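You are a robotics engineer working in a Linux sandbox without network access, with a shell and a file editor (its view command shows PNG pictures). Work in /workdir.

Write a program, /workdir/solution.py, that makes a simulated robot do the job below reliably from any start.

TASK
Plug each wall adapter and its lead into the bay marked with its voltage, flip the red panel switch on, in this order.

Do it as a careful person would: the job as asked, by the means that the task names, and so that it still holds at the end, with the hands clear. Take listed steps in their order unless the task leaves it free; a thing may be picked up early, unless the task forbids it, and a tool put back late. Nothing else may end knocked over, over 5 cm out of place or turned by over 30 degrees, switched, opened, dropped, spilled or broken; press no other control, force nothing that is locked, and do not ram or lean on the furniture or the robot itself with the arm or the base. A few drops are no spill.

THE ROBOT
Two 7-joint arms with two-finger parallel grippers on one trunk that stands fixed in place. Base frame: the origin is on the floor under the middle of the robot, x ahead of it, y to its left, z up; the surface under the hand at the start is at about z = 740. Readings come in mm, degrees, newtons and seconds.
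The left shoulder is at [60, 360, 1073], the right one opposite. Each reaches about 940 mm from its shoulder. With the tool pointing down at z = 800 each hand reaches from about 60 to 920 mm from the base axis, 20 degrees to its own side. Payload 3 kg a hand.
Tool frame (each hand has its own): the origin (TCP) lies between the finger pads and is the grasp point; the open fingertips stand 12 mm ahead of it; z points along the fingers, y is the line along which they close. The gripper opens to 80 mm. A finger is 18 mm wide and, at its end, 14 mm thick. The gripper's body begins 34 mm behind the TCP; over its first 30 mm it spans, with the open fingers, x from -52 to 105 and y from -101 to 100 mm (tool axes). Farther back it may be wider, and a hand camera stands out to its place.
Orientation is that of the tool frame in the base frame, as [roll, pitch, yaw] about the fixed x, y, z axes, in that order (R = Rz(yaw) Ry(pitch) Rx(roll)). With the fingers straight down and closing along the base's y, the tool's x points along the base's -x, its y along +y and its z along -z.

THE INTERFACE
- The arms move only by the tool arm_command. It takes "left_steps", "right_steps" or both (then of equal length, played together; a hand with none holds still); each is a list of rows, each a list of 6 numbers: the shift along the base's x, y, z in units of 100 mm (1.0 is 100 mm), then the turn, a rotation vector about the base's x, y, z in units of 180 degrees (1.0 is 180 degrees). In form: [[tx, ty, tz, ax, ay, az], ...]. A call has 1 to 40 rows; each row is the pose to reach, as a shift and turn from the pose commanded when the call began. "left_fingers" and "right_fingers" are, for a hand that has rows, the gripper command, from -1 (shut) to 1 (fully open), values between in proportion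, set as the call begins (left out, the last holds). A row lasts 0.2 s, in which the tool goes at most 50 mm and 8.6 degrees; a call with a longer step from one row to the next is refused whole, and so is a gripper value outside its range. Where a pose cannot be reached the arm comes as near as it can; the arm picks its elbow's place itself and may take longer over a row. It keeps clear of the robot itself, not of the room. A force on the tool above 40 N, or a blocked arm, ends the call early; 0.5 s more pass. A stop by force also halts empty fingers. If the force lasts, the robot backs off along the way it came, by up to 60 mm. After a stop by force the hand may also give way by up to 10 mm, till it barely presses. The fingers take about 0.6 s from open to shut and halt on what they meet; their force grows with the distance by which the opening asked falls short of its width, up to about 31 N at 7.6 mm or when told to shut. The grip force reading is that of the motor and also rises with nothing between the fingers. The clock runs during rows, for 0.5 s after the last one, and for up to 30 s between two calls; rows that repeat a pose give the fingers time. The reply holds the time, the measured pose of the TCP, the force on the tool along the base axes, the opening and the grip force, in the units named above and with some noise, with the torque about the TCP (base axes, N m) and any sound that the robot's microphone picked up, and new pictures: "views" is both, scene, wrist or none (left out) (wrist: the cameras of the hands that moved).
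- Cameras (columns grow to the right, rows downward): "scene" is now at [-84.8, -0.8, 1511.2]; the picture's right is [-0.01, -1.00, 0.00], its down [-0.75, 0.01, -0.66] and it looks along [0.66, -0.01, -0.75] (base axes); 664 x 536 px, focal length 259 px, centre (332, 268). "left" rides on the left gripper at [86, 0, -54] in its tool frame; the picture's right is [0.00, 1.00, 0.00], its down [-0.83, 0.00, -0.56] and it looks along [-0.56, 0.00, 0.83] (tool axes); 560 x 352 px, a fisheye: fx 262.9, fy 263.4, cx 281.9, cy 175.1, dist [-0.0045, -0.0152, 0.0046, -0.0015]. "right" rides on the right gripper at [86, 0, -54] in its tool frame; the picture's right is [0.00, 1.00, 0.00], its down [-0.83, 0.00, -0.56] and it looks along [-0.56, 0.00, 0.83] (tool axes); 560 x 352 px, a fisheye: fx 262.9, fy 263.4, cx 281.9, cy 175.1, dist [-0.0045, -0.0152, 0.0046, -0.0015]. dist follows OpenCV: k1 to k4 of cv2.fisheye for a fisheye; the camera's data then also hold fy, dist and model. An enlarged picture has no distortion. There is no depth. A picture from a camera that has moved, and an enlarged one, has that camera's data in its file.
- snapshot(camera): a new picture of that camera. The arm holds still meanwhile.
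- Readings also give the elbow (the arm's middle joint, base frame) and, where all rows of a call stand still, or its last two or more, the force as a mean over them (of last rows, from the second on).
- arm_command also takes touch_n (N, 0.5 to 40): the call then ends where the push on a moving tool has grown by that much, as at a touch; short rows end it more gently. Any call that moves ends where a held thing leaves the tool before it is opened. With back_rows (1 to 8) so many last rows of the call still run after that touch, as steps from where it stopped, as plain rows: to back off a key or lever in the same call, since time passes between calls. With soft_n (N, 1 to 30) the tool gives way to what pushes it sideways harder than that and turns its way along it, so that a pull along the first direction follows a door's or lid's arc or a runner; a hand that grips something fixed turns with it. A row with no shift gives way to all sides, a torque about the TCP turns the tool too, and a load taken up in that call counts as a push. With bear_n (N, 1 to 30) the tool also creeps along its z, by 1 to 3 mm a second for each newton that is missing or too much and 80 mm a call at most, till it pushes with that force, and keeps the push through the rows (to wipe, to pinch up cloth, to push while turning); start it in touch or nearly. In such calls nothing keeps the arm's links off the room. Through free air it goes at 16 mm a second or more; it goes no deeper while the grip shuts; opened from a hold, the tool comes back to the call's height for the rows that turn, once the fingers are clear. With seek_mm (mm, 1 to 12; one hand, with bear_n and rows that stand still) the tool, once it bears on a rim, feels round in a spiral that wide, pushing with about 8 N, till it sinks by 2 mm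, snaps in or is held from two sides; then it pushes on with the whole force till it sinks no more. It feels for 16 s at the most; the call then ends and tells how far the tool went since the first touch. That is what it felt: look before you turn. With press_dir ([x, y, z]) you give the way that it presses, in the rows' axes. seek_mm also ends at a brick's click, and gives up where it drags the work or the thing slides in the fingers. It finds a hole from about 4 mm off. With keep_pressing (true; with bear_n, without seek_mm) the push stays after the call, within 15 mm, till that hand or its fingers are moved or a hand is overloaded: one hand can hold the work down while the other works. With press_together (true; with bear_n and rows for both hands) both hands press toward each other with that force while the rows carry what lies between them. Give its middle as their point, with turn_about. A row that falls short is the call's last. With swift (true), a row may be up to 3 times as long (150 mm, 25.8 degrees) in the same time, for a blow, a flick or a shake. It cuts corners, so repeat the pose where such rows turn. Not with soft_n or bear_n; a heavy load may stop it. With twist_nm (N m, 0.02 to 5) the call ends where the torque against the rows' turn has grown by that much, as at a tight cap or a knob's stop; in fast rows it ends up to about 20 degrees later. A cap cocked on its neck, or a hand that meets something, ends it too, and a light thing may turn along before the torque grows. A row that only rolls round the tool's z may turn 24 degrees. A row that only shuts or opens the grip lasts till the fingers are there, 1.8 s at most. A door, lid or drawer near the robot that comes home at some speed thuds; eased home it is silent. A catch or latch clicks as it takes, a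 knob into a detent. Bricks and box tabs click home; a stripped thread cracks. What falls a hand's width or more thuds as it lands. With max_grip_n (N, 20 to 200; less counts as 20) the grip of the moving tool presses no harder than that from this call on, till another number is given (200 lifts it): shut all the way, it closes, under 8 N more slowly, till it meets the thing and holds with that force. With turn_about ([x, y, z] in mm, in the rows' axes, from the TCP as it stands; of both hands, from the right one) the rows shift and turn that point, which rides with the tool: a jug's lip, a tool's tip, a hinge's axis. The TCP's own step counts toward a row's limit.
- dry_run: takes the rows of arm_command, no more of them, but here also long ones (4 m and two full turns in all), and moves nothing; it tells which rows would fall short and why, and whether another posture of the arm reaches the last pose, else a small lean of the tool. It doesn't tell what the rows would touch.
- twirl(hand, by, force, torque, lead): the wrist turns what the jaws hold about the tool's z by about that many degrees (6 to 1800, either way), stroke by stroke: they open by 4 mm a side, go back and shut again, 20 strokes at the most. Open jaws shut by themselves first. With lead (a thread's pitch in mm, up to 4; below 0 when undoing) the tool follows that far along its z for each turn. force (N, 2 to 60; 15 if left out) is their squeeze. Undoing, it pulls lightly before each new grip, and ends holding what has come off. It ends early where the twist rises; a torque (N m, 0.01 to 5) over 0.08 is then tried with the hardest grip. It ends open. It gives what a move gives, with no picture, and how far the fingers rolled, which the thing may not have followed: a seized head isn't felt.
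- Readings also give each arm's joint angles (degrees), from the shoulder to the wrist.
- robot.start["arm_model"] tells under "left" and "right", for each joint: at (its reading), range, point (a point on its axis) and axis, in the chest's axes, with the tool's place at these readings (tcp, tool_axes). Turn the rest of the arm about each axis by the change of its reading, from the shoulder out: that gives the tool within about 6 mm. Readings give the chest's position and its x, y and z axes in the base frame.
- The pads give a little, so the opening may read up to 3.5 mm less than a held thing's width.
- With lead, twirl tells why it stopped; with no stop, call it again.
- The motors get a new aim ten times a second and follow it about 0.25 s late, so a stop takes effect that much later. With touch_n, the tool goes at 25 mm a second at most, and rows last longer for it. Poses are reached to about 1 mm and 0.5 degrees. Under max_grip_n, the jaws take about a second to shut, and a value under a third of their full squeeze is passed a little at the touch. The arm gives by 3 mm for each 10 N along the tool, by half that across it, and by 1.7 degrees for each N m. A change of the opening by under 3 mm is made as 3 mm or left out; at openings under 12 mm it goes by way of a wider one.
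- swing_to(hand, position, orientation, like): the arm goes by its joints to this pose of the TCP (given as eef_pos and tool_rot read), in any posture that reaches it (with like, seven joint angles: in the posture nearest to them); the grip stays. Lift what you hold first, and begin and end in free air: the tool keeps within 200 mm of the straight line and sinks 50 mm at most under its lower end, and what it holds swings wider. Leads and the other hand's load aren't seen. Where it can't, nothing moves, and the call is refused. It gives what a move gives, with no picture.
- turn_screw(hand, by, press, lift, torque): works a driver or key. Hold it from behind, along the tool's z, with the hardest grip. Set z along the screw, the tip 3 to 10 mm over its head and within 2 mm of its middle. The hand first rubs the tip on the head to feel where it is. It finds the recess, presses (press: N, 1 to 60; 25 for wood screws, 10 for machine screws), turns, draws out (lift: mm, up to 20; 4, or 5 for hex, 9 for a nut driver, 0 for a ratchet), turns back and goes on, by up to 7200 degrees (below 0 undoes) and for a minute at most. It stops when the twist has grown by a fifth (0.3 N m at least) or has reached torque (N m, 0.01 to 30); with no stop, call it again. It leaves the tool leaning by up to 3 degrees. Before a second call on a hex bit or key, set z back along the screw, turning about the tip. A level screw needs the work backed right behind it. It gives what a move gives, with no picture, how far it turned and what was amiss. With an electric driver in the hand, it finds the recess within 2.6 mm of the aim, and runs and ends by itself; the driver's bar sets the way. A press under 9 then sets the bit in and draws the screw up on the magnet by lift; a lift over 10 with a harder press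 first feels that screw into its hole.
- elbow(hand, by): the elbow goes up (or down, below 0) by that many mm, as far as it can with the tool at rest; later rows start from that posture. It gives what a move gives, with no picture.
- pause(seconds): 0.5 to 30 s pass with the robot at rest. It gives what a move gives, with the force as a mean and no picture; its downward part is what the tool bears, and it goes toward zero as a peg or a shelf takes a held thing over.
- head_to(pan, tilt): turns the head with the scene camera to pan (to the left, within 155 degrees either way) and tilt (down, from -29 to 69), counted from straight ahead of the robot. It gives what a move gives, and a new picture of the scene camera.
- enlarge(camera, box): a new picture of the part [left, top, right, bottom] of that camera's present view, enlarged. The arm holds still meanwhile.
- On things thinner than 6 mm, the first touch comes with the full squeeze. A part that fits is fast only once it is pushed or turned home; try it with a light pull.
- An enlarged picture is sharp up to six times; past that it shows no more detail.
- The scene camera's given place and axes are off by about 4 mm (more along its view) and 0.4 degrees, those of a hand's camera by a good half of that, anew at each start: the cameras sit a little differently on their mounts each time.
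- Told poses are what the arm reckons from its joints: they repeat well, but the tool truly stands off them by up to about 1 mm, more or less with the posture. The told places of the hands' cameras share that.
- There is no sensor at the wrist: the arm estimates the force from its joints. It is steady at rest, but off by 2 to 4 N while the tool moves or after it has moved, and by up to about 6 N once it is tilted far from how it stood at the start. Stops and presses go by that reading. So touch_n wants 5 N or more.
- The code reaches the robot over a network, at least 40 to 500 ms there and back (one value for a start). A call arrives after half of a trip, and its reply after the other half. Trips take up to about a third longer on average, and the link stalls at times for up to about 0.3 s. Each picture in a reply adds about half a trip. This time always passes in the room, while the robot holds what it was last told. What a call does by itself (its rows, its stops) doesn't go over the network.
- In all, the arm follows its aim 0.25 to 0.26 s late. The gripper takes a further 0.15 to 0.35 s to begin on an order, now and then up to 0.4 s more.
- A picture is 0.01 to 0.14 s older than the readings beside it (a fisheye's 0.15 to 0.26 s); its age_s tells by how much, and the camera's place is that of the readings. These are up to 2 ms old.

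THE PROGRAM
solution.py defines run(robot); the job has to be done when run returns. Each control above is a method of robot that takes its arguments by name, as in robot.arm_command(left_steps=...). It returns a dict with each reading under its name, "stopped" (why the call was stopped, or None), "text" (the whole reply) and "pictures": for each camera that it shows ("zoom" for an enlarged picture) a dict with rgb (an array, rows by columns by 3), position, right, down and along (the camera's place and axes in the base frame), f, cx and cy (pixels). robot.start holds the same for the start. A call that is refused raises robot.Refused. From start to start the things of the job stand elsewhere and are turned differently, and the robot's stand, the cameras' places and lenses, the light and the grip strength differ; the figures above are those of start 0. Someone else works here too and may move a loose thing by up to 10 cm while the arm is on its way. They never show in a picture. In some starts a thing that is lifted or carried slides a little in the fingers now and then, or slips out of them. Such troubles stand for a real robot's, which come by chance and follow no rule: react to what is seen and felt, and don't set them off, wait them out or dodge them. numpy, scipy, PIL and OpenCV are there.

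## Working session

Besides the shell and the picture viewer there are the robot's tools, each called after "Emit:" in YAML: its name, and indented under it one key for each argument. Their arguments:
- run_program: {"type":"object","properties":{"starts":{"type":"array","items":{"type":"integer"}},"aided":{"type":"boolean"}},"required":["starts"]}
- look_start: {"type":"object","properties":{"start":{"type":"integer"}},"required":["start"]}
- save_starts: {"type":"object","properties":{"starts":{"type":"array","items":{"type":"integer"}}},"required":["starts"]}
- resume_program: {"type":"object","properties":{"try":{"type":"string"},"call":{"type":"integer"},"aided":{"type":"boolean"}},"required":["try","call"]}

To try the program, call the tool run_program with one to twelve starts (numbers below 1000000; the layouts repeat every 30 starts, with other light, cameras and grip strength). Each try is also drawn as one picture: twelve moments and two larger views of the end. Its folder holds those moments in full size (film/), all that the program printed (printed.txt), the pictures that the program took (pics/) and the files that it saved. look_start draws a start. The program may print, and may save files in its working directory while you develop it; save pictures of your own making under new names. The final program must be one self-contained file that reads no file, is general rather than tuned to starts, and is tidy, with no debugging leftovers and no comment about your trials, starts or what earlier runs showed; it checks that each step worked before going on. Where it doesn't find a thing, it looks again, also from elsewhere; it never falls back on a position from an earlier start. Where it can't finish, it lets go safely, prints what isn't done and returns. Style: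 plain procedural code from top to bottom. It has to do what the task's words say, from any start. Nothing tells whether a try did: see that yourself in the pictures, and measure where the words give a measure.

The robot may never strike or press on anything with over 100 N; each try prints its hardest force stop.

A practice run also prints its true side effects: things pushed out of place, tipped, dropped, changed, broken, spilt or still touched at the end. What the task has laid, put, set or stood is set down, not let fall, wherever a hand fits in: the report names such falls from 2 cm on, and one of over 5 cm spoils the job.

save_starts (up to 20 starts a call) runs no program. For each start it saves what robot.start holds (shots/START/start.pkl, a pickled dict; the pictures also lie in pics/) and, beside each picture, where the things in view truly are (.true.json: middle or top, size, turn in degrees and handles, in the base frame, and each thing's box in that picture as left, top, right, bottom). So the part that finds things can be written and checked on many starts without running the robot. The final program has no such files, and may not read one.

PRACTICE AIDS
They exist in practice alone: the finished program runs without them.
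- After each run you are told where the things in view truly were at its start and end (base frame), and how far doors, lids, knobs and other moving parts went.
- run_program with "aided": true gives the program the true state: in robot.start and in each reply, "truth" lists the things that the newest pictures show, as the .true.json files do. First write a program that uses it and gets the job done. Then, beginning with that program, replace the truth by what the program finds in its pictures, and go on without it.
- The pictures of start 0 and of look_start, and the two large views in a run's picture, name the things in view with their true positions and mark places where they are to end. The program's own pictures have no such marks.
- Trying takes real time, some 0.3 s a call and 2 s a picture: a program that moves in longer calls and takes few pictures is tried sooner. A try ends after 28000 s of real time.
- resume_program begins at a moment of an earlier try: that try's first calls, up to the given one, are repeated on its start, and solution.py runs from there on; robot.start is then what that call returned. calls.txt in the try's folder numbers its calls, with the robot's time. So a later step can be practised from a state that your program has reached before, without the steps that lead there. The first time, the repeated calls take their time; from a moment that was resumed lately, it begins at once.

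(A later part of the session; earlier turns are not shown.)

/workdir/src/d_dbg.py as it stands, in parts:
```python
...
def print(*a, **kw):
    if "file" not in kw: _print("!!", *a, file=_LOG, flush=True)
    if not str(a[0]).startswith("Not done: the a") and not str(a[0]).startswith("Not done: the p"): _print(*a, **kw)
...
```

Emit:
run_program:
  starts: [2,8,15,13,37,39,40,41,42,19,1,5]
  aided: true

```text
start 2: the program did not end by itself; ended at 482 s after 282 calls; force stops 0; side effects: none; picture: runs/011_start2/film.png
truly, at the start (base frame, mm): five volt lead middle [378.0, 166.0, 743.0]; five volt wall adapter middle [492.0, 199.0, 754.0], turned -89.0 degrees; five volt barrel plug middle [510.0, 143.0, 745.0], turned -89.0 degrees; nine volt lead middle [360.0, 379.0, 743.0]; nine volt wall adapter middle [479.0, 368.0, 754.0], turned -111.0 degrees; nine volt barrel plug middle [476.0, 309.0, 745.0], turned -111.0 degrees; twelve volt lead middle [398.0, 51.0, 743.0]; twelve volt wall adapter middle [510.0, 92.0, 754.0], turned -85.0 degrees; twelve volt barrel plug middle [532.0, 38.0, 745.0], turned -85.0 degrees; fifteen volt lead middle [388.0, -142.0, 744.0]; fifteen volt wall adapter middle [507.0, -142.0, 754.0], turned -106.0 degrees; fifteen volt barrel plug middle [509.0, -201.0, 745.0], turned -106.0 degrees; nineteen volt lead middle [412.0, -72.0, 743.0]; nineteen volt wall adapter middle [523.0, -27.0, 754.0], turned -84.0 degrees; nineteen volt barrel plug middle [546.0, -81.0, 745.0], turned -84.0 degrees; red panel switch middle [574.0, -237.0, 792.0], turned to -25.0 degrees (shut -25.0, open 25.0)
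truly, at the end (base frame, mm): five volt lead middle [454.0, 301.0, 756.0]; five volt wall adapter middle [564.0, 324.0, 779.0], turned -90.0 degrees; five volt barrel plug middle [582.0, 272.0, 780.0], turned -90.0 degrees; nine volt lead middle [319.0, 302.0, 743.0]; nine volt wall adapter middle [444.0, 414.0, 754.0], turned -90.0 degrees; nine volt barrel plug middle [408.0, 166.0, 746.0], turned -112.0 degrees; twelve volt lead middle [357.0, 58.0, 743.0]; twelve volt wall adapter middle [510.0, 92.0, 754.0], turned -85.0 degrees; twelve volt barrel plug middle [445.0, 37.0, 745.0], turned -73.0 degrees; fifteen volt lead middle [453.0, -30.0, 759.0]; fifteen volt wall adapter middle [564.0, -12.0, 779.0], turned -90.0 degrees; fifteen volt barrel plug middle [582.0, -64.0, 780.0], turned -90.0 degrees; nineteen volt lead middle [453.0, -142.0, 759.0]; nineteen volt wall adapter middle [564.0, -124.0, 780.0], turned -90.0 degrees; nineteen volt barrel plug middle [582.0, -176.0, 780.0], turned -90.0 degrees; red panel switch middle [574.0, -237.0, 792.0], turned to -25.0 degrees (shut -25.0, open 25.0)
truly, parts that move: red panel switch turns from -25 (shut) to 25 (open) degrees: -25 at the start, -25 to -25 on the way, -25 at the end
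Trouble with the plug for bay 4 from the switch: it doesn't show between the fingers

start 8: the program ran to its end; ended at 685 s after 382 calls; force stops 0; side effects: none; picture: runs/011_start8/film.png
truly, at the start (base frame, mm): five volt lead middle [356.0, 142.0, 743.0]; five volt wall adapter middle [458.0, 202.0, 754.0], turned -75.0 degrees; five volt barrel plug middle [490.0, 153.0, 745.0], turned -75.0 degrees; nine volt lead middle [366.0, 381.0, 743.0]; nine volt wall adapter middle [483.0, 360.0, 754.0], turned -116.0 degrees; nine volt barrel plug middle [474.0, 302.0, 745.0], turned -116.0 degrees; twelve volt lead middle [360.0, 45.0, 743.0]; twelve volt wall adapter middle [467.0, 96.0, 754.0], turned -81.0 degrees; twelve volt barrel plug middle [494.0, 43.0, 745.0], turned -81.0 degrees; fifteen volt lead middle [371.0, -231.0, 743.0]; fifteen volt wall adapter middle [484.0, -195.0, 754.0], turned -88.0 degrees; fifteen volt barrel plug middle [504.0, -250.0, 745.0], turned -88.0 degrees; nineteen volt lead middle [383.0, -71.0, 743.0]; nineteen volt wall adapter middle [488.0, -14.0, 754.0], turned -77.0 degrees; nineteen volt barrel plug middle [517.0, -65.0, 745.0], turned -77.0 degrees; red panel switch middle [574.0, -237.0, 792.0], turned to -25.0 degrees (shut -25.0, open 25.0)
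truly, at the end (base frame, mm): five volt lead middle [454.0, 301.0, 757.0]; five volt wall adapter middle [564.0, 324.0, 780.0], turned -90.0 degrees; five volt barrel plug middle [582.0, 272.0, 780.0], turned -91.0 degrees; nine volt lead middle [454.0, 198.0, 759.0]; nine volt wall adapter middle [565.0, 212.0, 780.0], turned -90.0 degrees; nine volt barrel plug middle [582.0, 160.0, 780.0], turned -90.0 degrees; twelve volt lead middle [453.0, 82.0, 759.0]; twelve volt wall adapter middle [564.0, 100.0, 780.0], turned -90.0 degrees; twelve volt barrel plug middle [582.0, 48.0, 779.0], turned -90.0 degrees; fifteen volt lead middle [453.0, -31.0, 759.0]; fifteen volt wall adapter middle [564.0, -12.0, 780.0], turned -90.0 degrees; fifteen volt barrel plug middle [582.0, -64.0, 780.0], turned -90.0 degrees; nineteen volt lead middle [453.0, -143.0, 759.0]; nineteen volt wall adapter middle [564.0, -124.0, 780.0], turned -90.0 degrees; nineteen volt barrel plug middle [582.0, -176.0, 780.0], turned -90.0 degrees; red panel switch middle [574.0, -237.0, 812.0], turned to 24.9 degrees (shut -25.0, open 25.0)
truly, parts that move: red panel switch turns from -25 (shut) to 25 (open) degrees: -25 at the start, -25 to 24.9 on the way, 24.9 at the end
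Trouble with the plug for bay 4 from the switch: it doesn't show between the fingers
Done: all is plugged in and the switch is on

start 15: the program ran to its end; ended at 646 s after 376 calls; force stops 0; side effects: none; picture: runs/011_start15/film.png
truly, at the start (base frame, mm): five volt lead middle [383.0, 240.0, 743.0]; five volt wall adapter middle [501.0, 255.0, 754.0], turned -98.0 degrees; five volt barrel plug middle [510.0, 197.0, 745.0], turned -98.0 degrees; nine volt lead middle [438.0, 320.0, 743.0]; nine volt wall adapter middle [541.0, 380.0, 754.0], turned -75.0 degrees; nine volt barrel plug middle [572.0, 331.0, 745.0], turned -75.0 degrees; twelve volt lead middle [432.0, 114.0, 743.0]; twelve volt wall adapter middle [548.0, 143.0, 754.0], turned -91.0 degrees; twelve volt barrel plug middle [564.0, 87.0, 745.0], turned -91.0 degrees; fifteen volt lead middle [424.0, -115.0, 743.0]; fifteen volt wall adapter middle [542.0, -132.0, 754.0], turned -114.0 degrees; fifteen volt barrel plug middle [535.0, -191.0, 745.0], turned -114.0 degrees; nineteen volt lead middle [404.0, -10.0, 743.0]; nineteen volt wall adapter middle [521.0, 10.0, 754.0], turned -95.0 degrees; nineteen volt barrel plug middle [533.0, -47.0, 745.0], turned -95.0 degrees; red panel switch middle [624.0, -187.0, 792.0], turned to -25.0 degrees (shut -25.0, open 25.0)
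truly, at the end (base frame, mm): five volt lead middle [504.0, 352.0, 758.0]; five volt wall adapter middle [614.0, 374.0, 780.0], turned -90.0 degrees; five volt barrel plug middle [632.0, 322.0, 780.0], turned -90.0 degrees; nine volt lead middle [504.0, 248.0, 759.0]; nine volt wall adapter middle [614.0, 262.0, 780.0], turned -90.0 degrees; nine volt barrel plug middle [632.0, 210.0, 780.0], turned -89.0 degrees; twelve volt lead middle [502.0, 133.0, 759.0]; twelve volt wall adapter middle [614.0, 150.0, 780.0], turned -90.0 degrees; twelve volt barrel plug middle [631.0, 98.0, 779.0], turned -89.0 degrees; fifteen volt lead middle [503.0, 21.0, 759.0]; fifteen volt wall adapter middle [614.0, 38.0, 780.0], turned -90.0 degrees; fifteen volt barrel plug middle [632.0, -14.0, 780.0], turned -90.0 degrees; nineteen volt lead middle [503.0, -91.0, 759.0]; nineteen volt wall adapter middle [614.0, -74.0, 780.0], turned -90.0 degrees; nineteen volt barrel plug middle [632.0, -126.0, 780.0], turned -90.0 degrees; red panel switch middle [624.0, -187.0, 812.0], turned to 24.9 degrees (shut -25.0, open 25.0)
truly, parts that move: red panel switch turns from -25 (shut) to 25 (open) degrees: -25 at the start, -25 to 24.9 on the way, 24.9 at the end
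Done: all is plugged in and the switch is on

start 13: the program did not end by itself; ended at 382 s after 214 calls; force stops 0; side effects: none; picture: runs/011_start13/film.png
truly, at the start (base frame, mm): five volt lead middle [447.0, 55.0, 743.0]; five volt wall adapter middle [554.0, 108.0, 754.0], turned -79.0 degrees; five volt barrel plug middle [582.0, 57.0, 745.0], turned -79.0 degrees; nine volt lead middle [448.0, 237.0, 743.0]; nine volt wall adapter middle [566.0, 251.0, 754.0], turned -99.0 degrees; nine volt barrel plug middle [575.0, 193.0, 745.0], turned -99.0 degrees; twelve volt lead middle [431.0, -49.0, 743.0]; twelve volt wall adapter middle [540.0, -1.0, 754.0], turned -82.0 degrees; twelve volt barrel plug middle [565.0, -54.0, 745.0], turned -82.0 degrees; fifteen volt lead middle [448.0, -237.0, 743.0]; fifteen volt wall adapter middle [566.0, -217.0, 754.0], turned -96.0 degrees; fifteen volt barrel plug middle [577.0, -275.0, 745.0], turned -96.0 degrees; nineteen volt lead middle [425.0, -152.0, 743.0]; nineteen volt wall adapter middle [536.0, -108.0, 754.0], turned -84.0 degrees; nineteen volt barrel plug middle [560.0, -162.0, 745.0], turned -84.0 degrees; red panel switch middle [674.0, -337.0, 792.0], turned to -25.0 degrees (shut -25.0, open 25.0)
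truly, at the end (base frame, mm): five volt lead middle [554.0, 201.0, 757.0]; five volt wall adapter middle [664.0, 224.0, 780.0], turned -90.0 degrees; five volt barrel plug middle [682.0, 172.0, 780.0], turned -90.0 degrees; nine volt lead middle [440.0, 193.0, 743.0]; nine volt wall adapter middle [543.0, 314.0, 754.0], turned -91.0 degrees; nine volt barrel plug middle [546.0, 59.0, 746.0], turned -116.0 degrees; twelve volt lead middle [431.0, -49.0, 743.0]; twelve volt wall adapter middle [540.0, -1.0, 754.0], turned -82.0 degrees; twelve volt barrel plug middle [565.0, -54.0, 745.0], turned -82.0 degrees; fifteen volt lead middle [553.0, -129.0, 759.0]; fifteen volt wall adapter middle [664.0, -112.0, 780.0], turned -90.0 degrees; fifteen volt barrel plug middle [682.0, -164.0, 780.0], turned -90.0 degrees; nineteen volt lead middle [553.0, -242.0, 759.0]; nineteen volt wall adapter middle [664.0, -224.0, 780.0], turned -90.0 degrees; nineteen volt barrel plug middle [682.0, -276.0, 780.0], turned -90.0 degrees; red panel switch middle [674.0, -337.0, 792.0], turned to -25.0 degrees (shut -25.0, open 25.0)
truly, parts that move: red panel switch turns from -25 (shut) to 25 (open) degrees: -25 at the start, -25 to -25 on the way, -25 at the end

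start 37: the program did not end by itself; ended at 256 s after 150 calls; force stops 0; side effects: none; picture: runs/011_start37/film.png
truly, at the start (base frame, mm): five volt lead middle [498.0, 200.0, 743.0]; five volt wall adapter middle [615.0, 221.0, 754.0], turned -95.0 degrees; five volt barrel plug middle [628.0, 164.0, 745.0], turned -95.0 degrees; nine volt lead middle [504.0, 301.0, 743.0]; nine volt wall adapter middle [619.0, 331.0, 754.0], turned -91.0 degrees; nine volt barrel plug middle [635.0, 275.0, 745.0], turned -91.0 degrees; twelve volt lead middle [445.0, 62.0, 743.0]; twelve volt wall adapter middle [559.0, 98.0, 754.0], turned -88.0 degrees; twelve volt barrel plug middle [578.0, 42.0, 745.0], turned -88.0 degrees; fifteen volt lead middle [489.0, -137.0, 743.0]; fifteen volt wall adapter middle [606.0, -161.0, 754.0], turned -117.0 degrees; fifteen volt barrel plug middle [596.0, -219.0, 745.0], turned -117.0 degrees; nineteen volt lead middle [452.0, -45.0, 743.0]; nineteen volt wall adapter middle [564.0, -5.0, 754.0], turned -86.0 degrees; nineteen volt barrel plug middle [585.0, -60.0, 745.0], turned -86.0 degrees; red panel switch middle [674.0, -237.0, 792.0], turned to -25.0 degrees (shut -25.0, open 25.0)
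truly, at the end (base frame, mm): five volt lead middle [498.0, 200.0, 743.0]; five volt wall adapter middle [615.0, 221.0, 754.0], turned -95.0 degrees; five volt barrel plug middle [628.0, 164.0, 745.0], turned -95.0 degrees; nine volt lead middle [478.0, 322.0, 743.0]; nine volt wall adapter middle [545.0, 412.0, 754.0], turned -90.0 degrees; nine volt barrel plug middle [635.0, 274.0, 746.0], turned -91.0 degrees; twelve volt lead middle [445.0, 62.0, 743.0]; twelve volt wall adapter middle [559.0, 98.0, 754.0], turned -88.0 degrees; twelve volt barrel plug middle [578.0, 42.0, 745.0], turned -88.0 degrees; fifteen volt lead middle [554.0, -25.0, 759.0]; fifteen volt wall adapter middle [664.0, -12.0, 780.0], turned -90.0 degrees; fifteen volt barrel plug middle [682.0, -64.0, 780.0], turned -91.0 degrees; nineteen volt lead middle [553.0, -142.0, 759.0]; nineteen volt wall adapter middle [664.0, -124.0, 780.0], turned -90.0 degrees; nineteen volt barrel plug middle [682.0, -176.0, 780.0], turned -90.0 degrees; red panel switch middle [674.0, -237.0, 792.0], turned to -25.0 degrees (shut -25.0, open 25.0)
truly, parts that move: red panel switch turns from -25 (shut) to 25 (open) degrees: -25 at the start, -25 to -25 on the way, -25 at the end

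start 39: the program ran to its end; ended at 647 s after 378 calls; force stops 0; side effects: none; picture: runs/011_start39/film.png
truly, at the start (base frame, mm): five volt lead middle [481.0, 158.0, 743.0]; five volt wall adapter middle [579.0, 202.0, 754.0], turned -66.0 degrees; five volt barrel plug middle [618.0, 158.0, 745.0], turned -66.0 degrees; nine volt lead middle [482.0, 376.0, 743.0]; nine volt wall adapter middle [601.0, 378.0, 754.0], turned -105.0 degrees; nine volt barrel plug middle [603.0, 319.0, 745.0], turned -105.0 degrees; twelve volt lead middle [409.0, 79.0, 743.0]; twelve volt wall adapter middle [526.0, 101.0, 754.0], turned -95.0 degrees; twelve volt barrel plug middle [539.0, 43.0, 745.0], turned -95.0 degrees; fifteen volt lead middle [466.0, -229.0, 743.0]; fifteen volt wall adapter middle [539.0, -136.0, 754.0], turned -54.0 degrees; fifteen volt barrel plug middle [587.0, -170.0, 745.0], turned -54.0 degrees; nineteen volt lead middle [480.0, -30.0, 743.0]; nineteen volt wall adapter middle [596.0, -6.0, 754.0], turned -93.0 degrees; nineteen volt barrel plug middle [610.0, -63.0, 745.0], turned -93.0 degrees; red panel switch middle [674.0, -237.0, 792.0], turned to -25.0 degrees (shut -25.0, open 25.0)
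truly, at the end (base frame, mm): five volt lead middle [554.0, 290.0, 759.0]; five volt wall adapter middle [664.0, 324.0, 779.0], turned -90.0 degrees; five volt barrel plug middle [682.0, 272.0, 780.0], turned -90.0 degrees; nine volt lead middle [588.0, 242.0, 769.0]; nine volt wall adapter middle [664.0, 212.0, 780.0], turned -90.0 degrees; nine volt barrel plug middle [682.0, 160.0, 780.0], turned -90.0 degrees; twelve volt lead middle [553.0, 82.0, 759.0]; twelve volt wall adapter middle [664.0, 100.0, 779.0], turned -90.0 degrees; twelve volt barrel plug middle [682.0, 48.0, 780.0], turned -90.0 degrees; fifteen volt lead middle [553.0, -30.0, 759.0]; fifteen volt wall adapter middle [664.0, -12.0, 780.0], turned -90.0 degrees; fifteen volt barrel plug middle [682.0, -64.0, 780.0], turned -90.0 degrees; nineteen volt lead middle [553.0, -140.0, 759.0]; nineteen volt wall adapter middle [664.0, -124.0, 780.0], turned -90.0 degrees; nineteen volt barrel plug middle [682.0, -176.0, 780.0], turned -90.0 degrees; red panel switch middle [674.0, -237.0, 812.0], turned to 24.9 degrees (shut -25.0, open 25.0)
truly, parts that move: red panel switch turns from -25 (shut) to 25 (open) degrees: -25 at the start, -25 to 24.9 on the way, 24.9 at the end
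Trouble with the plug for bay 4 from the switch: it doesn't show between the fingers
Trouble with the plug for bay 4 from the switch: it doesn't show between the fingers
Trouble with the plug for bay 4 from the switch: it doesn't show between the fingers
Trouble with the plug for bay 4 from the switch: it doesn't show between the fingers
Done: all is plugged in and the switch is on

start 40: the program ran to its end; ended at 740 s after 451 calls; force stops 0; side effects: none; picture: runs/011_start40/film.png
truly, at the start (base frame, mm): five volt lead middle [504.0, 124.0, 743.0]; five volt wall adapter middle [614.0, 171.0, 754.0], turned -83.0 degrees; five volt barrel plug middle [639.0, 117.0, 745.0], turned -83.0 degrees; nine volt lead middle [411.0, 268.0, 743.0]; nine volt wall adapter middle [528.0, 288.0, 754.0], turned -96.0 degrees; nine volt barrel plug middle [540.0, 230.0, 745.0], turned -96.0 degrees; twelve volt lead middle [463.0, -2.0, 743.0]; twelve volt wall adapter middle [569.0, 53.0, 754.0], turned -78.0 degrees; twelve volt barrel plug middle [597.0, 2.0, 745.0], turned -78.0 degrees; fifteen volt lead middle [478.0, -251.0, 743.0]; fifteen volt wall adapter middle [592.0, -218.0, 754.0], turned -89.0 degrees; fifteen volt barrel plug middle [611.0, -274.0, 745.0], turned -89.0 degrees; nineteen volt lead middle [509.0, -193.0, 744.0]; nineteen volt wall adapter middle [579.0, -97.0, 754.0], turned -52.0 degrees; nineteen volt barrel plug middle [628.0, -131.0, 745.0], turned -52.0 degrees; red panel switch middle [674.0, -287.0, 792.0], turned to -25.0 degrees (shut -25.0, open 25.0)
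truly, at the end (base frame, mm): five volt lead middle [554.0, 251.0, 758.0]; five volt wall adapter middle [664.0, 274.0, 780.0], turned -90.0 degrees; five volt barrel plug middle [682.0, 222.0, 781.0], turned -91.0 degrees; nine volt lead middle [554.0, 149.0, 759.0]; nine volt wall adapter middle [664.0, 162.0, 780.0], turned -90.0 degrees; nine volt barrel plug middle [682.0, 110.0, 780.0], turned -90.0 degrees; twelve volt lead middle [553.0, 32.0, 759.0]; twelve volt wall adapter middle [664.0, 50.0, 780.0], turned -90.0 degrees; twelve volt barrel plug middle [682.0, -2.0, 780.0], turned -90.0 degrees; fifteen volt lead middle [560.0, -110.0, 770.0]; fifteen volt wall adapter middle [664.0, -62.0, 780.0], turned -90.0 degrees; fifteen volt barrel plug middle [682.0, -114.0, 780.0], turned -90.0 degrees; nineteen volt lead middle [583.0, -154.0, 758.0]; nineteen volt wall adapter middle [664.0, -174.0, 780.0], turned -90.0 degrees; nineteen volt barrel plug middle [682.0, -226.0, 780.0], turned -90.0 degrees; red panel switch middle [674.0, -287.0, 812.0], turned to 24.9 degrees (shut -25.0, open 25.0)
truly, parts that move: red panel switch turns from -25 (shut) to 25 (open) degrees: -25 at the start, -25 to 24.9 on the way, 24.9 at the end
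Trouble with the lead for bay 1 from the switch: the fingers met something on the way down
Trouble with the lead for bay 1 from the switch: the fingers met something on the way down
Trouble with the plug for bay 1 from the switch: it doesn't show between the fingers
Trouble with the plug for bay 4 from the switch: it doesn't show between the fingers
Done: all is plugged in and the switch is on

start 41: the program ran to its end; ended at 635 s after 395 calls; force stops 0; side effects: none; picture: runs/011_start41/film.png
truly, at the start (base frame, mm): five volt lead middle [320.0, 153.0, 743.0]; five volt wall adapter middle [438.0, 171.0, 754.0], turned -97.0 degrees; five volt barrel plug middle [449.0, 114.0, 745.0], turned -97.0 degrees; nine volt lead middle [403.0, 312.0, 743.0]; nine volt wall adapter middle [519.0, 288.0, 754.0], turned -117.0 degrees; nine volt barrel plug middle [510.0, 230.0, 745.0], turned -117.0 degrees; twelve volt lead middle [323.0, 26.0, 743.0]; twelve volt wall adapter middle [439.0, 51.0, 754.0], turned -94.0 degrees; twelve volt barrel plug middle [453.0, -6.0, 745.0], turned -94.0 degrees; fifteen volt lead middle [380.0, -326.0, 743.0]; fifteen volt wall adapter middle [462.0, -240.0, 754.0], turned -59.0 degrees; fifteen volt barrel plug middle [506.0, -279.0, 745.0], turned -59.0 degrees; nineteen volt lead middle [332.0, -86.0, 743.0]; nineteen volt wall adapter middle [447.0, -57.0, 754.0], turned -92.0 degrees; nineteen volt barrel plug middle [463.0, -114.0, 745.0], turned -92.0 degrees; red panel switch middle [574.0, -287.0, 792.0], turned to -25.0 degrees (shut -25.0, open 25.0)
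truly, at the end (base frame, mm): five volt lead middle [454.0, 252.0, 757.0]; five volt wall adapter middle [564.0, 274.0, 780.0], turned -90.0 degrees; five volt barrel plug middle [582.0, 222.0, 780.0], turned -90.0 degrees; nine volt lead middle [456.0, 154.0, 759.0]; nine volt wall adapter middle [564.0, 162.0, 780.0], turned -89.0 degrees; nine volt barrel plug middle [582.0, 110.0, 780.0], turned -90.0 degrees; twelve volt lead middle [453.0, 31.0, 759.0]; twelve volt wall adapter middle [564.0, 50.0, 780.0], turned -90.0 degrees; twelve volt barrel plug middle [582.0, -2.0, 780.0], turned -89.0 degrees; fifteen volt lead middle [453.0, -81.0, 759.0]; fifteen volt wall adapter middle [564.0, -62.0, 780.0], turned -90.0 degrees; fifteen volt barrel plug middle [582.0, -114.0, 780.0], turned -90.0 degrees; nineteen volt lead middle [453.0, -192.0, 759.0]; nineteen volt wall adapter middle [564.0, -174.0, 780.0], turned -90.0 degrees; nineteen volt barrel plug middle [582.0, -226.0, 780.0], turned -90.0 degrees; red panel switch middle [574.0, -287.0, 812.0], turned to 24.9 degrees (shut -25.0, open 25.0)
truly, parts that move: red panel switch turns from -25 (shut) to 25 (open) degrees: -25 at the start, -25 to 24.9 on the way, 24.9 at the end
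Done: all is plugged in and the switch is on

start 42: the program did not end by itself; ended at 306 s after 191 calls; force stops 0; side effects: five volt lead b is still touched; picture: runs/011_start42/film.png
truly, at the start (base frame, mm): five volt lead middle [463.0, 181.0, 743.0]; five volt wall adapter middle [579.0, 207.0, 754.0], turned -93.0 degrees; five volt barrel plug middle [593.0, 150.0, 745.0], turned -93.0 degrees; nine volt lead middle [346.0, 252.0, 739.0]; nine volt wall adapter middle [452.0, 304.0, 754.0], turned -79.0 degrees; nine volt barrel plug middle [480.0, 253.0, 745.0], turned -79.0 degrees; twelve volt lead middle [486.0, 78.0, 743.0]; twelve volt wall adapter middle [603.0, 102.0, 754.0], turned -94.0 degrees; twelve volt barrel plug middle [617.0, 45.0, 745.0], turned -94.0 degrees; fifteen volt lead middle [423.0, -129.0, 743.0]; fifteen volt wall adapter middle [541.0, -121.0, 754.0], turned -102.0 degrees; fifteen volt barrel plug middle [547.0, -180.0, 745.0], turned -102.0 degrees; nineteen volt lead middle [479.0, -30.0, 743.0]; nineteen volt wall adapter middle [595.0, -7.0, 754.0], turned -94.0 degrees; nineteen volt barrel plug middle [609.0, -64.0, 745.0], turned -94.0 degrees; red panel switch middle [674.0, -237.0, 792.0], turned to -25.0 degrees (shut -25.0, open 25.0)
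truly, at the end (base frame, mm): five volt lead middle [523.0, 314.0, 761.0]; five volt wall adapter middle [664.0, 324.0, 780.0], turned -90.0 degrees; five volt barrel plug middle [621.0, 272.0, 783.0], turned -90.0 degrees; nine volt lead middle [411.0, 380.0, 743.0]; nine volt wall adapter middle [545.0, 411.0, 754.0], turned -90.0 degrees; nine volt barrel plug middle [525.0, 359.0, 746.0], turned -83.0 degrees; twelve volt lead middle [486.0, 78.0, 743.0]; twelve volt wall adapter middle [603.0, 102.0, 754.0], turned -94.0 degrees; twelve volt barrel plug middle [617.0, 45.0, 745.0], turned -94.0 degrees; fifteen volt lead middle [553.0, -30.0, 759.0]; fifteen volt wall adapter middle [664.0, -12.0, 780.0], turned -90.0 degrees; fifteen volt barrel plug middle [682.0, -64.0, 780.0], turned -90.0 degrees; nineteen volt lead middle [553.0, -141.0, 759.0]; nineteen volt wall adapter middle [664.0, -124.0, 780.0], turned -90.0 degrees; nineteen volt barrel plug middle [682.0, -176.0, 780.0], turned -90.0 degrees; red panel switch middle [674.0, -237.0, 792.0], turned to -25.0 degrees (shut -25.0, open 25.0)
truly, parts that move: red panel switch turns from -25 (shut) to 25 (open) degrees: -25 at the start, -25 to -25 on the way, -25 at the end

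start 19: the program ran to its end; ended at 774 s after 400 calls; force stops 0; side effects: none; picture: runs/011_start19/film.png
truly, at the start (base frame, mm): five volt lead middle [507.0, 94.0, 743.0]; five volt wall adapter middle [611.0, 153.0, 754.0], turned -76.0 degrees; five volt barrel plug middle [641.0, 103.0, 745.0], turned -76.0 degrees; nine volt lead middle [546.0, 298.0, 743.0]; nine volt wall adapter middle [665.0, 297.0, 754.0], turned -106.0 degrees; nine volt barrel plug middle [667.0, 239.0, 745.0], turned -106.0 degrees; twelve volt lead middle [514.0, 7.0, 743.0]; twelve volt wall adapter middle [627.0, 44.0, 754.0], turned -87.0 degrees; twelve volt barrel plug middle [647.0, -11.0, 745.0], turned -87.0 degrees; fifteen volt lead middle [568.0, -301.0, 743.0]; fifteen volt wall adapter middle [674.0, -247.0, 754.0], turned -79.0 degrees; fifteen volt barrel plug middle [703.0, -299.0, 745.0], turned -79.0 degrees; nineteen volt lead middle [551.0, -111.0, 743.0]; nineteen volt wall adapter middle [670.0, -102.0, 754.0], turned -101.0 degrees; nineteen volt barrel plug middle [676.0, -160.0, 745.0], turned -101.0 degrees; red panel switch middle [724.0, -287.0, 792.0], turned to -25.0 degrees (shut -25.0, open 25.0)
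truly, at the end (base frame, mm): five volt lead middle [604.0, 253.0, 758.0]; five volt wall adapter middle [715.0, 274.0, 780.0], turned -90.0 degrees; five volt barrel plug middle [732.0, 222.0, 780.0], turned -90.0 degrees; nine volt lead middle [604.0, 149.0, 759.0]; nine volt wall adapter middle [715.0, 162.0, 780.0], turned -90.0 degrees; nine volt barrel plug middle [732.0, 110.0, 780.0], turned -90.0 degrees; twelve volt lead middle [603.0, 33.0, 759.0]; twelve volt wall adapter middle [714.0, 50.0, 780.0], turned -90.0 degrees; twelve volt barrel plug middle [732.0, -2.0, 780.0], turned -90.0 degrees; fifteen volt lead middle [603.0, -80.0, 759.0]; fifteen volt wall adapter middle [714.0, -62.0, 780.0], turned -90.0 degrees; fifteen volt barrel plug middle [732.0, -114.0, 780.0], turned -90.0 degrees; nineteen volt lead middle [603.0, -190.0, 759.0]; nineteen volt wall adapter middle [714.0, -174.0, 780.0], turned -90.0 degrees; nineteen volt barrel plug middle [732.0, -226.0, 780.0], turned -90.0 degrees; red panel switch middle [724.0, -287.0, 812.0], turned to 24.9 degrees (shut -25.0, open 25.0)
truly, parts that move: red panel switch turns from -25 (shut) to 25 (open) degrees: -25 at the start, -25 to 24.9 on the way, 24.9 at the end
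Trouble with the adapter for bay 1 from the switch: it slipped out of the fingers
Done: all is plugged in and the switch is on

start 1: the program did not end by itself; ended at 547 s after 364 calls; force stops 0; side effects: none; picture: runs/011_start1/film.png
truly, at the start (base frame, mm): five volt lead middle [419.0, 170.0, 743.0]; five volt wall adapter middle [534.0, 200.0, 754.0], turned -91.0 degrees; five volt barrel plug middle [551.0, 144.0, 745.0], turned -91.0 degrees; nine volt lead middle [478.0, 277.0, 743.0]; nine volt wall adapter middle [563.0, 360.0, 754.0], turned -61.0 degrees; nine volt barrel plug middle [605.0, 320.0, 745.0], turned -61.0 degrees; twelve volt lead middle [501.0, 58.0, 743.0]; twelve volt wall adapter middle [614.0, 95.0, 754.0], turned -87.0 degrees; twelve volt barrel plug middle [635.0, 40.0, 745.0], turned -87.0 degrees; fifteen volt lead middle [489.0, -163.0, 744.0]; fifteen volt wall adapter middle [613.0, -178.0, 754.0], turned -113.0 degrees; fifteen volt barrel plug middle [597.0, -234.0, 745.0], turned -107.0 degrees; nineteen volt lead middle [475.0, -117.0, 744.0]; nineteen volt wall adapter middle [579.0, -58.0, 754.0], turned -76.0 degrees; nineteen volt barrel plug middle [609.0, -108.0, 745.0], turned -76.0 degrees; red panel switch middle [674.0, -237.0, 792.0], turned to -25.0 degrees (shut -25.0, open 25.0)
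truly, at the end (base frame, mm): five volt lead middle [554.0, 301.0, 757.0]; five volt wall adapter middle [664.0, 324.0, 780.0], turned -90.0 degrees; five volt barrel plug middle [682.0, 272.0, 780.0], turned -90.0 degrees; nine volt lead middle [554.0, 198.0, 759.0]; nine volt wall adapter middle [664.0, 212.0, 780.0], turned -90.0 degrees; nine volt barrel plug middle [682.0, 160.0, 780.0], turned -90.0 degrees; twelve volt lead middle [553.0, 81.0, 759.0]; twelve volt wall adapter middle [665.0, 100.0, 780.0], turned -90.0 degrees; twelve volt barrel plug middle [682.0, 48.0, 780.0], turned -90.0 degrees; fifteen volt lead middle [557.0, -55.0, 773.0]; fifteen volt wall adapter middle [664.0, -12.0, 780.0], turned -90.0 degrees; fifteen volt barrel plug middle [682.0, -64.0, 780.0], turned -90.0 degrees; nineteen volt lead middle [569.0, -110.0, 759.0]; nineteen volt wall adapter middle [664.0, -124.0, 780.0], turned -90.0 degrees; nineteen volt barrel plug middle [682.0, -176.0, 780.0], turned -90.0 degrees; red panel switch middle [674.0, -237.0, 792.0], turned to -25.0 degrees (shut -25.0, open 25.0)
truly, parts that move: red panel switch turns from -25 (shut) to 25 (open) degrees: -25 at the start, -25 to -25 on the way, -25 at the end
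Trouble with the plug for bay 4 from the switch: it doesn't show between the fingers

start 5: the program ran to its end; ended at 628 s after 399 calls; force stops 0; side effects: none; picture: runs/011_start5/film.png
truly, at the start (base frame, mm): five volt lead middle [395.0, 71.0, 743.0]; five volt wall adapter middle [484.0, 150.0, 754.0], turned -64.0 degrees; five volt barrel plug middle [525.0, 108.0, 745.0], turned -64.0 degrees; nine volt lead middle [460.0, 245.0, 743.0]; nine volt wall adapter middle [579.0, 249.0, 754.0], turned -104.0 degrees; nine volt barrel plug middle [583.0, 190.0, 745.0], turned -104.0 degrees; twelve volt lead middle [494.0, 19.0, 743.0]; twelve volt wall adapter middle [607.0, 55.0, 754.0], turned -88.0 degrees; twelve volt barrel plug middle [627.0, -1.0, 745.0], turned -88.0 degrees; fifteen volt lead middle [452.0, -229.0, 743.0]; fifteen volt wall adapter middle [570.0, -210.0, 754.0], turned -97.0 degrees; fifteen volt barrel plug middle [581.0, -268.0, 745.0], turned -97.0 degrees; nineteen volt lead middle [517.0, -134.0, 743.0]; nineteen volt wall adapter middle [614.0, -64.0, 754.0], turned -70.0 degrees; nineteen volt barrel plug middle [650.0, -111.0, 745.0], turned -70.0 degrees; red panel switch middle [674.0, -287.0, 792.0], turned to -25.0 degrees (shut -25.0, open 25.0)
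truly, at the end (base frame, mm): five volt lead middle [553.0, 250.0, 756.0]; five volt wall adapter middle [664.0, 274.0, 779.0], turned -90.0 degrees; five volt barrel plug middle [682.0, 222.0, 780.0], turned -90.0 degrees; nine volt lead middle [554.0, 148.0, 760.0]; nine volt wall adapter middle [664.0, 162.0, 780.0], turned -90.0 degrees; nine volt barrel plug middle [682.0, 110.0, 780.0], turned -90.0 degrees; twelve volt lead middle [553.0, 31.0, 759.0]; twelve volt wall adapter middle [664.0, 50.0, 780.0], turned -90.0 degrees; twelve volt barrel plug middle [682.0, -2.0, 780.0], turned -90.0 degrees; fifteen volt lead middle [553.0, -81.0, 759.0]; fifteen volt wall adapter middle [664.0, -62.0, 780.0], turned -90.0 degrees; fifteen volt barrel plug middle [682.0, -114.0, 780.0], turned -90.0 degrees; nineteen volt lead middle [553.0, -192.0, 759.0]; nineteen volt wall adapter middle [664.0, -174.0, 780.0], turned -90.0 degrees; nineteen volt barrel plug middle [682.0, -226.0, 780.0], turned -90.0 degrees; red panel switch middle [674.0, -287.0, 812.0], turned to 24.9 degrees (shut -25.0, open 25.0)
truly, parts that move: red panel switch turns from -25 (shut) to 25 (open) degrees: -25 at the start, -25 to 24.9 on the way, 24.9 at the end
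Trouble with the adapter for bay 1 from the switch: it slipped out of the fingers
Trouble with the plug for bay 4 from the switch: it doesn't show between the fingers
Trouble with the plug for bay 4 from the switch: it doesn't show between the fingers
Done: all is plugged in and the switch is on
```

```bash
cd /workdir; free -m; nproc; df -h . | tail -1; for s in 2 13 37 42 1 8; do echo == $s; ls -l --time-style=full-iso runs/011_start$s | awk '{print $5,$7,$9}' | tr '\n' ';'; echo; tail -3 runs/011_start$s/printed.txt; tail -2 runs/011_start$s/calls.txt | cut -c1-200; tail -3 runs/011_start$s/log.txt | cut -c1-200; done
```

```text
               total        used        free      shared  buff/cache   available
Mem:            3984         360        3150          13         702        3624
Swap:              0           0           0
2
/dev/vda        252G  8.4G   73G  11% /
== 2
  ;6115 00:00:00.000000000 calls.txt;4096 17:03:05.562478936 film;1341132 00:00:00.000000000 film.png;50793 17:02:38.722477804 log.txt;4096 17:02:05.218476390 pics;85 16:59:40.190470273 printed.txt;58878 16:44:54.364525504 solution.py;207019108 17:02:38.910477812 states.pkl;
Trouble with the plug for bay 4 from the switch: it doesn't show between the fingers
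279 481.2 s enlarge
280 481.8 s enlarge
  281 enlarge {'camera': 'scene', 'box': [190, 215, 376, 368]} 
  282 enlarge {'camera': 'scene', 'box': [322, 228, 508, 392]} 
SURVEY A19*(-30.5 0.0 -0) A15*(-30.5 0.0 -0) A12(-83.7 329.4 5) A9(-149.7 651.1 -0) A5*(-30.5 0.0 -0) P19*(-12.0 0.0 -0) P15*(-11.5 0.0 -0) P12(-149.1 274.6 17) P9(-185.5 402.6 -22) P5*(-11.4 0.0 -0) 
== 13
  ;4631 00:00:00.000000000 calls.txt;4096 16:58:01.970466131 film;1296325 00:00:00.000000000 film.png;39069 16:57:39.926465201 log.txt;4096 16:57:38.573827278 pics;0 16:44:05.850452804 printed.txt;58878 16:44:05.313438300 solution.py;156833508 16:57:40.090465208 states.pkl;
213 380.5 s enlarge
214 381.2 s enlarge
  213 enlarge {'camera': 'scene', 'box': [215, 224, 363, 335]} 
  214 enlarge {'camera': 'scene', 'box': [332, 225, 479, 336]} 
SURVEY A19*(-30.5 0.0 -0) A15*(-30.5 0.0 -0) A12(-154.8 336.0 8) A9(-152.1 650.3 -0) A5*(-30.5 0.0 -0) P19*(-11.5 0.0 -0) P15*(-11.0 0.0 -0) P12(-128.7 283.2 9) P9(-146.7 394.8 -25) P5*(-10.0 0.0 -0) 
== 37
  ;3188 00:00:00.000000000 calls.txt;4096 16:54:06.410456195 film;1316908 00:00:00.000000000 film.png;27298 16:53:39.514455061 log.txt;4096 16:53:39.211318563 pics;0 16:43:35.920122466 printed.txt;58878 16:43:35.391355628 solution.py;98862967 16:52:06.618451143 states.pkl;
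149 254.6 s enlarge
150 255.3 s enlarge
  148 t254 swi l (-74.6 637.1 1039.9 y-0.1 l14.9 r-0.1) F [1.1, -0.5, 1.2] w 52.8 q [-82, 84, 107, 123, -85, 90, -137] {'position': [620.0, 399.9999999999999, 1040.0], 'orientation': [180.0, -14.99999
  149 enlarge {'camera': 'scene', 'box': [210, 218, 365, 341]} 
  150 enlarge {'camera': 'scene', 'box': [324, 226, 479, 356]} 
== 42
  ;4088 00:00:00.000000000 calls.txt;4096 16:56:31.630462320 film;1306045 00:00:00.000000000 film.png;34444 16:55:39.338460115 log.txt;4096 16:55:39.015987794 pics;0 16:43:35.441044543 printed.txt;58878 16:43:34.881953883 solution.py;140266029 16:55:19.490459278 states.pkl;
189 302.3 s enlarge
190 305.8 s arm_command
  189 t302 arm l (-105.2 387.5 756.1 y-16.5 l25.0 r-0.1) F [-1.0, -1.0, -0.4] w 9.7 q [-45, 66, 59, 123, -115, 41, -105] {'left_fingers': -1.0} 
  190 enlarge {'camera': 'left', 'box': [228, 188, 340, 316]} 
TAKEN P5 (-98.8 386.2 745.6 y-16.6 l-0.0 r0.0) grip (-6.0 -0.4 10.6 y0.1 l24.8 r-0.3) was (-99.2 386.0 745.6 y-16.5 l-0.0 r0.0) true [-99.7 385.5 746. ] yaw -106.0 tilt 90
== 1
  ;7992 00:00:00.000000000 calls.txt;4096 17:07:36.526490364 film;1315939 00:00:00.000000000 film.png;66971 17:05:13.522484333 log.txt;12288 17:05:13.082888748 pics;85 16:58:13.514466618 printed.txt;58878 16:44:51.639994845 solution.py;248425587 17:05:21.678484677 states.pkl;
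Trouble with the plug for bay 4 from the switch: it doesn't show between the fingers
363 546.1 s enlarge
364 546.5 s enlarge
  363 enlarge {'camera': 'scene', 'box': [223, 212, 373, 332]} 
  364 enlarge {'camera': 'scene', 'box': [329, 222, 479, 351]} 
SURVEY A19*(-30.0 0.0 -0) A15*(-29.5 0.0 -0) A12*(-29.5 0.0 -0) A9*(-30.0 0.0 -0) A5*(-30.5 0.0 -0) P19*(-11.5 0.0 -0) P15*(-11.0 0.0 -0) P12*(-9.5 0.0 -0) P9*(-11.5 0.0 -0) P5*(-10.6 0.0 -0) 
== 8
  ;8299 00:00:00.000000000 calls.txt;4096 17:10:00.186496424 film;1331188 00:00:00.000000000 film.png;69471 17:09:31.030495194 log.txt;12288 17:09:30.715923262 pics;130 17:09:31.030495194 printed.txt;58878 16:43:32.994647003 solution.py;264480337 17:09:08.782494256 states.pkl;
Trouble with the plug for bay 4 from the switch: it doesn't show between the fingers
Done: all is plugged in and the switch is on
375 684.7 s swing_to
376 684.9 s enlarge
  382 enlarge {'camera': 'scene', 'box': [393, 216, 483, 306]} 
SWITCH True
!! Done: all is plugged in and the switch is on
```

```bash
cd /workdir && dmesg 2>/dev/null | grep -i -E "killed process|out of memory" | tail -8 | cut -c1-220; du -sh runs; python3 - <<'E'
import cv2,glob
for f in sorted(glob.glob('/workdir/runs/011_start8/pics/*zoom.png'))[:12]: print(f[-20:],cv2.imread(f).shape)
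E
```

```text
6.4G	runs
t8/pics/001_zoom.png (536, 664, 3)
t8/pics/002_zoom.png (536, 664, 3)
t8/pics/006_zoom.png (560, 560, 3)
t8/pics/012_zoom.png (560, 560, 3)
t8/pics/018_zoom.png (560, 560, 3)
t8/pics/023_zoom.png (560, 560, 3)
t8/pics/027_zoom.png (536, 664, 3)
t8/pics/028_zoom.png (536, 664, 3)
t8/pics/032_zoom.png (560, 560, 3)
t8/pics/037_zoom.png (560, 560, 3)
t8/pics/045_zoom.png (536, 664, 3)
t8/pics/046_zoom.png (536, 664, 3)
```

```bash
cd /workdir && for s in 2 8 39 40 5 1; do echo == $s; python3 dev/lg.py 011_start$s -j | cut -c1-170 | sed 's/ for [0-9]*$//' ; done
```

```text
== 2
SV@22 A19(-72 210 6) A15(-87 95 -16) A12(-84 329 5) A9(-115 605 -21) A5(-102 436 1) P19(-48 156 5) P15(-85 36 -15) P12(-62 275 5) P9(-118 546 -21) P5(-84 380 1)  -> P15 a
SV@36 P15(-151 -50 -10)  -> A15 aside
SV@50 A15(-132 3 -0) P15(-150 -50 -35)  -> A19 aside
SV@64 A19(-151 209 -0)  -> P19 aside
SV@78 P19(-152 57 -4)  -> A19 IN
SV@96 A19*(-30 0 -0)  -> P19 IN
SV@114 P19*(-10 0 -0)  -> P12 aside
SV@128 P12(-149 275 17)  -> A15 IN
SV@146 A15*(-31 0 -0) P15(-151 -49 -54)  -> P15 IN
SV@164 P15*(-12 0 -0)  -> A9 aside
SV@178 A9(-150 651 -0)  -> P9 aside
SV@192 P9(-148 593 2)  -> A5 IN
SV@210 A5*(-30 0 -0) P5(-84 380 -14)  -> P5 IN
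SV@228 P5*(-11 0 -0)  -> P9 aside
!! plug for bay 4: it doesnt show between the fingers
SV@241  -> P9 aside
SV@256 P9(-149 393 -26)  -> P9 aside
SV@270  -> L9 aside
SV@282 P9(-186 403 -22)
== 8
SV@22 A19(-106 223 13) A15(-109 42 2) A12(-126 333 9) A9(-111 597 -26) A5(-135 440 15) P19(-76 172 12) P15(-89 -13 3) P12(-100 280 10) P9(-118 538 -23) P5(-104 390 14)  -
SV@36 P15(-146 -50 3)  -> A15 aside
SV@50 A15(-149 4 0)  -> P19 aside
SV@64 P19(-147 60 1)  -> A19 IN
SV@82 A19*(-30 0 -0) P19(-148 57 -7)  -> P19 IN
SV@100 P19*(-12 0 -0)  -> A15 IN
SV@119 A15*(-29 0 -0) P15(-149 -50 -56)  -> P15 IN
SV@137 P15*(-10 0 -0)  -> A9 aside
SV@151 A9(-148 652 -0)  -> P9 aside
SV@165 P9(-147 595 -1)  -> A5 IN
SV@183 A5*(-30 0 -0) P5(-103 390 -10)  -> P5 IN
SV@201 P5*(-10 0 -0)  -> P9 aside
!! plug for bay 4: it doesnt show between the fingers
SV@215  -> P9 aside
SV@230 P9(-145 392 -25)  -> P9 aside
SV@244  -> L9 aside
SV@256 P9(-178 408 -19)  -> P9 aside
SV@271 P9(-146 395 -23)  -> L9 aside
SV@283 P9(-179 409 -18)  -> A9 IN
SV@302 A9*(-30 0 -0)  -> P9 IN
SV@322 P9*(-12 0 -0)  -> P12 aside
SV@336 P12(-143 279 11)  -> A12 IN
SV@354 A12*(-30 0 -0)  -> P12 IN
SV@373 P12*(-11 0 -0)  -> None
SWITCH True
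!! Done: all is plugged in and the switch is on
== 39
SV@22 A19(-98 232 -4) A15(-156 102 36) A12(-168 338 -5) A9(-94 614 -14) A5(-115 439 24) P19(-82 174 -3) P15(-106 68 33) P12(-155 280 -6) P9(-91 556 -14) P5(-76 395 23)  -
SV@36 P15(-148 -49 4)  -> A15 aside
SV@50 A15(-150 5 0)  -> P19 aside
SV@64 P19(-169 59 -12)  -> A19 IN
SV@82 A19*(-30 0 -0) P19(-167 55 -24)  -> P19 IN
SV@101 P19*(-12 0 -0)  -> A15 IN
SV@119 A15*(-30 0 -0) P15(-151 -50 -61)  -> P15 IN
SV@137 P15*(-10 0 -0)  -> A9 aside
SV@151 A9(-151 648 -0)  -> P9 aside
SV@165 P9(-149 594 4)  -> A5 IN
SV@183 A5*(-30 0 -0) P5(-77 395 -6)  -> P5 IN
SV@202 P5*(-10 0 -0)  -> P9 aside
!! plug for bay 4: it doesnt show between the fingers
SV@214  -> P9 aside
!! plug for bay 4: it doesnt show between the fingers
SV@227  -> P9 aside
SV@241 P9(-146 392 -33)  -> L9 aside
SV@253 P9(-174 415 -49)  -> P9 aside
!! plug for bay 4: it doesnt show between the fingers
SV@267 P9(-180 414 -39)  -> L9 aside
SV@279 P9(-214 438 -21)  -> A9 IN
SV@297 A9*(-30 0 -0) P9(-213 436 -8)  -> P9 IN
!! plug for bay 4: it doesnt show between the fingers
SV@314 P9(-148 394 -1)  -> P9 IN
SV@332 P9*(-12 0 -0)  -> A12 IN
SV@351 A12*(-31 0 -0) P12(-155 278 2)  -> P12 IN
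SV@369 P12*(-10 0 -0)  -> None
SWITCH True
!! Done: all is plugged in and the switch is on
== 40
SV@22 A19(-115 190 38) A15(-102 69 1) A12(-126 340 12) A9(-166 575 -6) A5(-80 458 7) P19(-66 156 36) P15(-82 14 2) P12(-97 289 12) P9(-154 517 -6) P5(-55 404 7)  -> P15 a
SV@36 P15(-151 -51 -1)  -> A15 aside
SV@50 A15(-151 5 0)  -> P19 aside
SV@64 P19(-158 62 -31)  -> P19 aside
SV@78 P19(-132 60 -28)  -> P19 aside
SV@92 P19(-167 59 -39)  -> L19 aside
!! lead for bay 1: the fingers met something on the way down
SV@103  -> P19 aside
SV@117 P19(-150 61 -20)  -> L19 aside
!! lead for bay 1: the fingers met something on the way down
SV@128  -> A19 IN
SV@146 A19*(-30 0 -0)  -> P19 IN
!! plug for bay 1: it doesnt show between the fingers
SV@158  -> P19 IN
SV@176 P19*(-12 0 -0)  -> A15 IN
SV@194 A15*(-30 0 -0) P15(-146 -42 -71)  -> P15 IN
SV@212 P15*(-11 0 -0)  -> A9 aside
SV@226 A9(-148 651 -0)  -> P9 aside
SV@240 P9(-148 597 2)  -> A5 IN
SV@258 A5*(-30 0 -0) P5(-55 404 1)  -> P5 IN
SV@277 P5*(-10 0 -0)  -> P9 aside
SV@291 P9(-147 394 -28)  -> P9 aside
SV@305  -> P9 aside
SV@319  -> L9 aside
SV@331 P9(-184 407 -21)  -> P9 aside
!! plug for bay 4: it doesnt show between the fingers
SV@343  -> L9 aside
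SV@355 P9(-218 422 -10)  -> A9 IN
SV@373 A9*(-30 0 -0) P9(-219 419 -25)  -> P9 IN
SV@391 P9*(-12 0 -0)  -> P12 aside
SV@405 P12(-148 280 16)  -> A12 IN
SV@423 A12*(-30 0 -0)  -> P12 IN
SV@442 P12*(-10 0 -0)  -> None
SWITCH True
!! Done: all is plugged in and the switch is on
== 5
SV@22 A19(-80 223 20) A15(-124 76 -7) A12(-87 342 2) A9(-115 536 -14) A5(-210 437 26) P19(-44 176 20) P15(-111 19 -5) P12(-67 286 2) P9(-109 476 -12) P5(-169 395 26)  -> 
SV@36 P15(-147 -52 -8)  -> A15 aside
SV@50 A15(-151 7 -0) P15(-147 -52 -16)  -> A19 aside
SV@64 A19(-150 223 0)  -> P19 aside
SV@78 P19(-168 58 -3)  -> A19 IN
!! adapter for bay 1: it slipped out of the fingers
SV@91 A19(-92 114 -14)  -> A19 IN
SV@109 A19*(-30 0 -0)  -> P19 IN
SV@127 P19*(-11 0 -0)  -> P12 aside
SV@141 P12(-146 285 25)  -> A15 IN
SV@159 A15*(-30 0 -0) P15(-150 -51 -57)  -> P15 IN
SV@177 P15*(-11 0 -0)  -> A9 aside
SV@191 A9(-151 650 0)  -> P9 aside
SV@205 P9(-148 595 5)  -> A5 IN
SV@224 A5*(-30 0 -0) P5(-167 393 -26)  -> P5 IN
SV@242 P5*(-10 0 -0)  -> P9 aside
!! plug for bay 4: it doesnt show between the fingers
SV@254  -> P9 aside
!! plug for bay 4: it doesnt show between the fingers
SV@266  -> P9 aside
SV@280 P9(-148 390 -27)  -> L9 aside
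SV@292 P9(-183 405 -20)  -> P9 aside
SV@306 P9(-150 394 -25)  -> L9 aside
SV@318 P9(-183 408 -18)  -> A9 IN
SV@336 A9*(-30 0 -0)  -> P9 IN
SV@354 P9*(-12 0 -0)  -> A12 IN
SV@372 A12*(-30 0 -0)  -> P12 IN
SV@390 P12*(-10 0 -0)  -> None
SWITCH True
!! Done: all is plugged in and the switch is on
== 1
SV@22 A19(-115 179 14) A15(-81 59 -23) A12(-80 332 3) A9(-131 598 29) A5(-160 438 -1) P19(-84 130 13) P15(-97 3 -17) P12(-59 277 3) P9(-89 557 29) P5(-143 381 0)  -> P15 
SV@36 P15(-149 -51 -7)  -> A15 aside
SV@50 A15(-150 7 -0) P15(-147 -51 -34)  -> P19 aside
SV@64 P19(-168 59 2)  -> A19 IN
SV@82 A19*(-30 0 -0)  -> P19 IN
SV@100 P19*(-12 0 -0)  -> P12 aside
SV@114 P12(-150 277 15)  -> A15 IN
SV@132 A15*(-30 0 -0) P15(-146 -48 -63)  -> P15 IN
SV@150 P15*(-11 0 -0)  -> A9 aside
SV@164 A9(-151 651 0)  -> P9 aside
SV@178 P9(-148 597 6)  -> A5 IN
SV@196 A5*(-30 0 -0) P5(-142 380 -29)  -> P5 IN
SV@214 P5*(-11 0 -0)  -> P9 aside
!! plug for bay 4: it doesnt show between the fingers
SV@226  -> P9 aside
SV@240 P9(-149 393 -24)  -> P9 aside
SV@254  -> L9 aside
SV@266 P9(-183 410 -21)  -> P9 aside
SV@280 P9(-149 394 -22)  -> L9 aside
SV@292 P9(-181 406 -20)  -> A9 IN
SV@310 A9*(-30 0 -0)  -> P9 IN
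SV@328 P9*(-12 0 -0)  -> A12 IN
SV@346 A12*(-30 0 -0)  -> P12 IN
SV@364 P12*(-10 0 -0)
```

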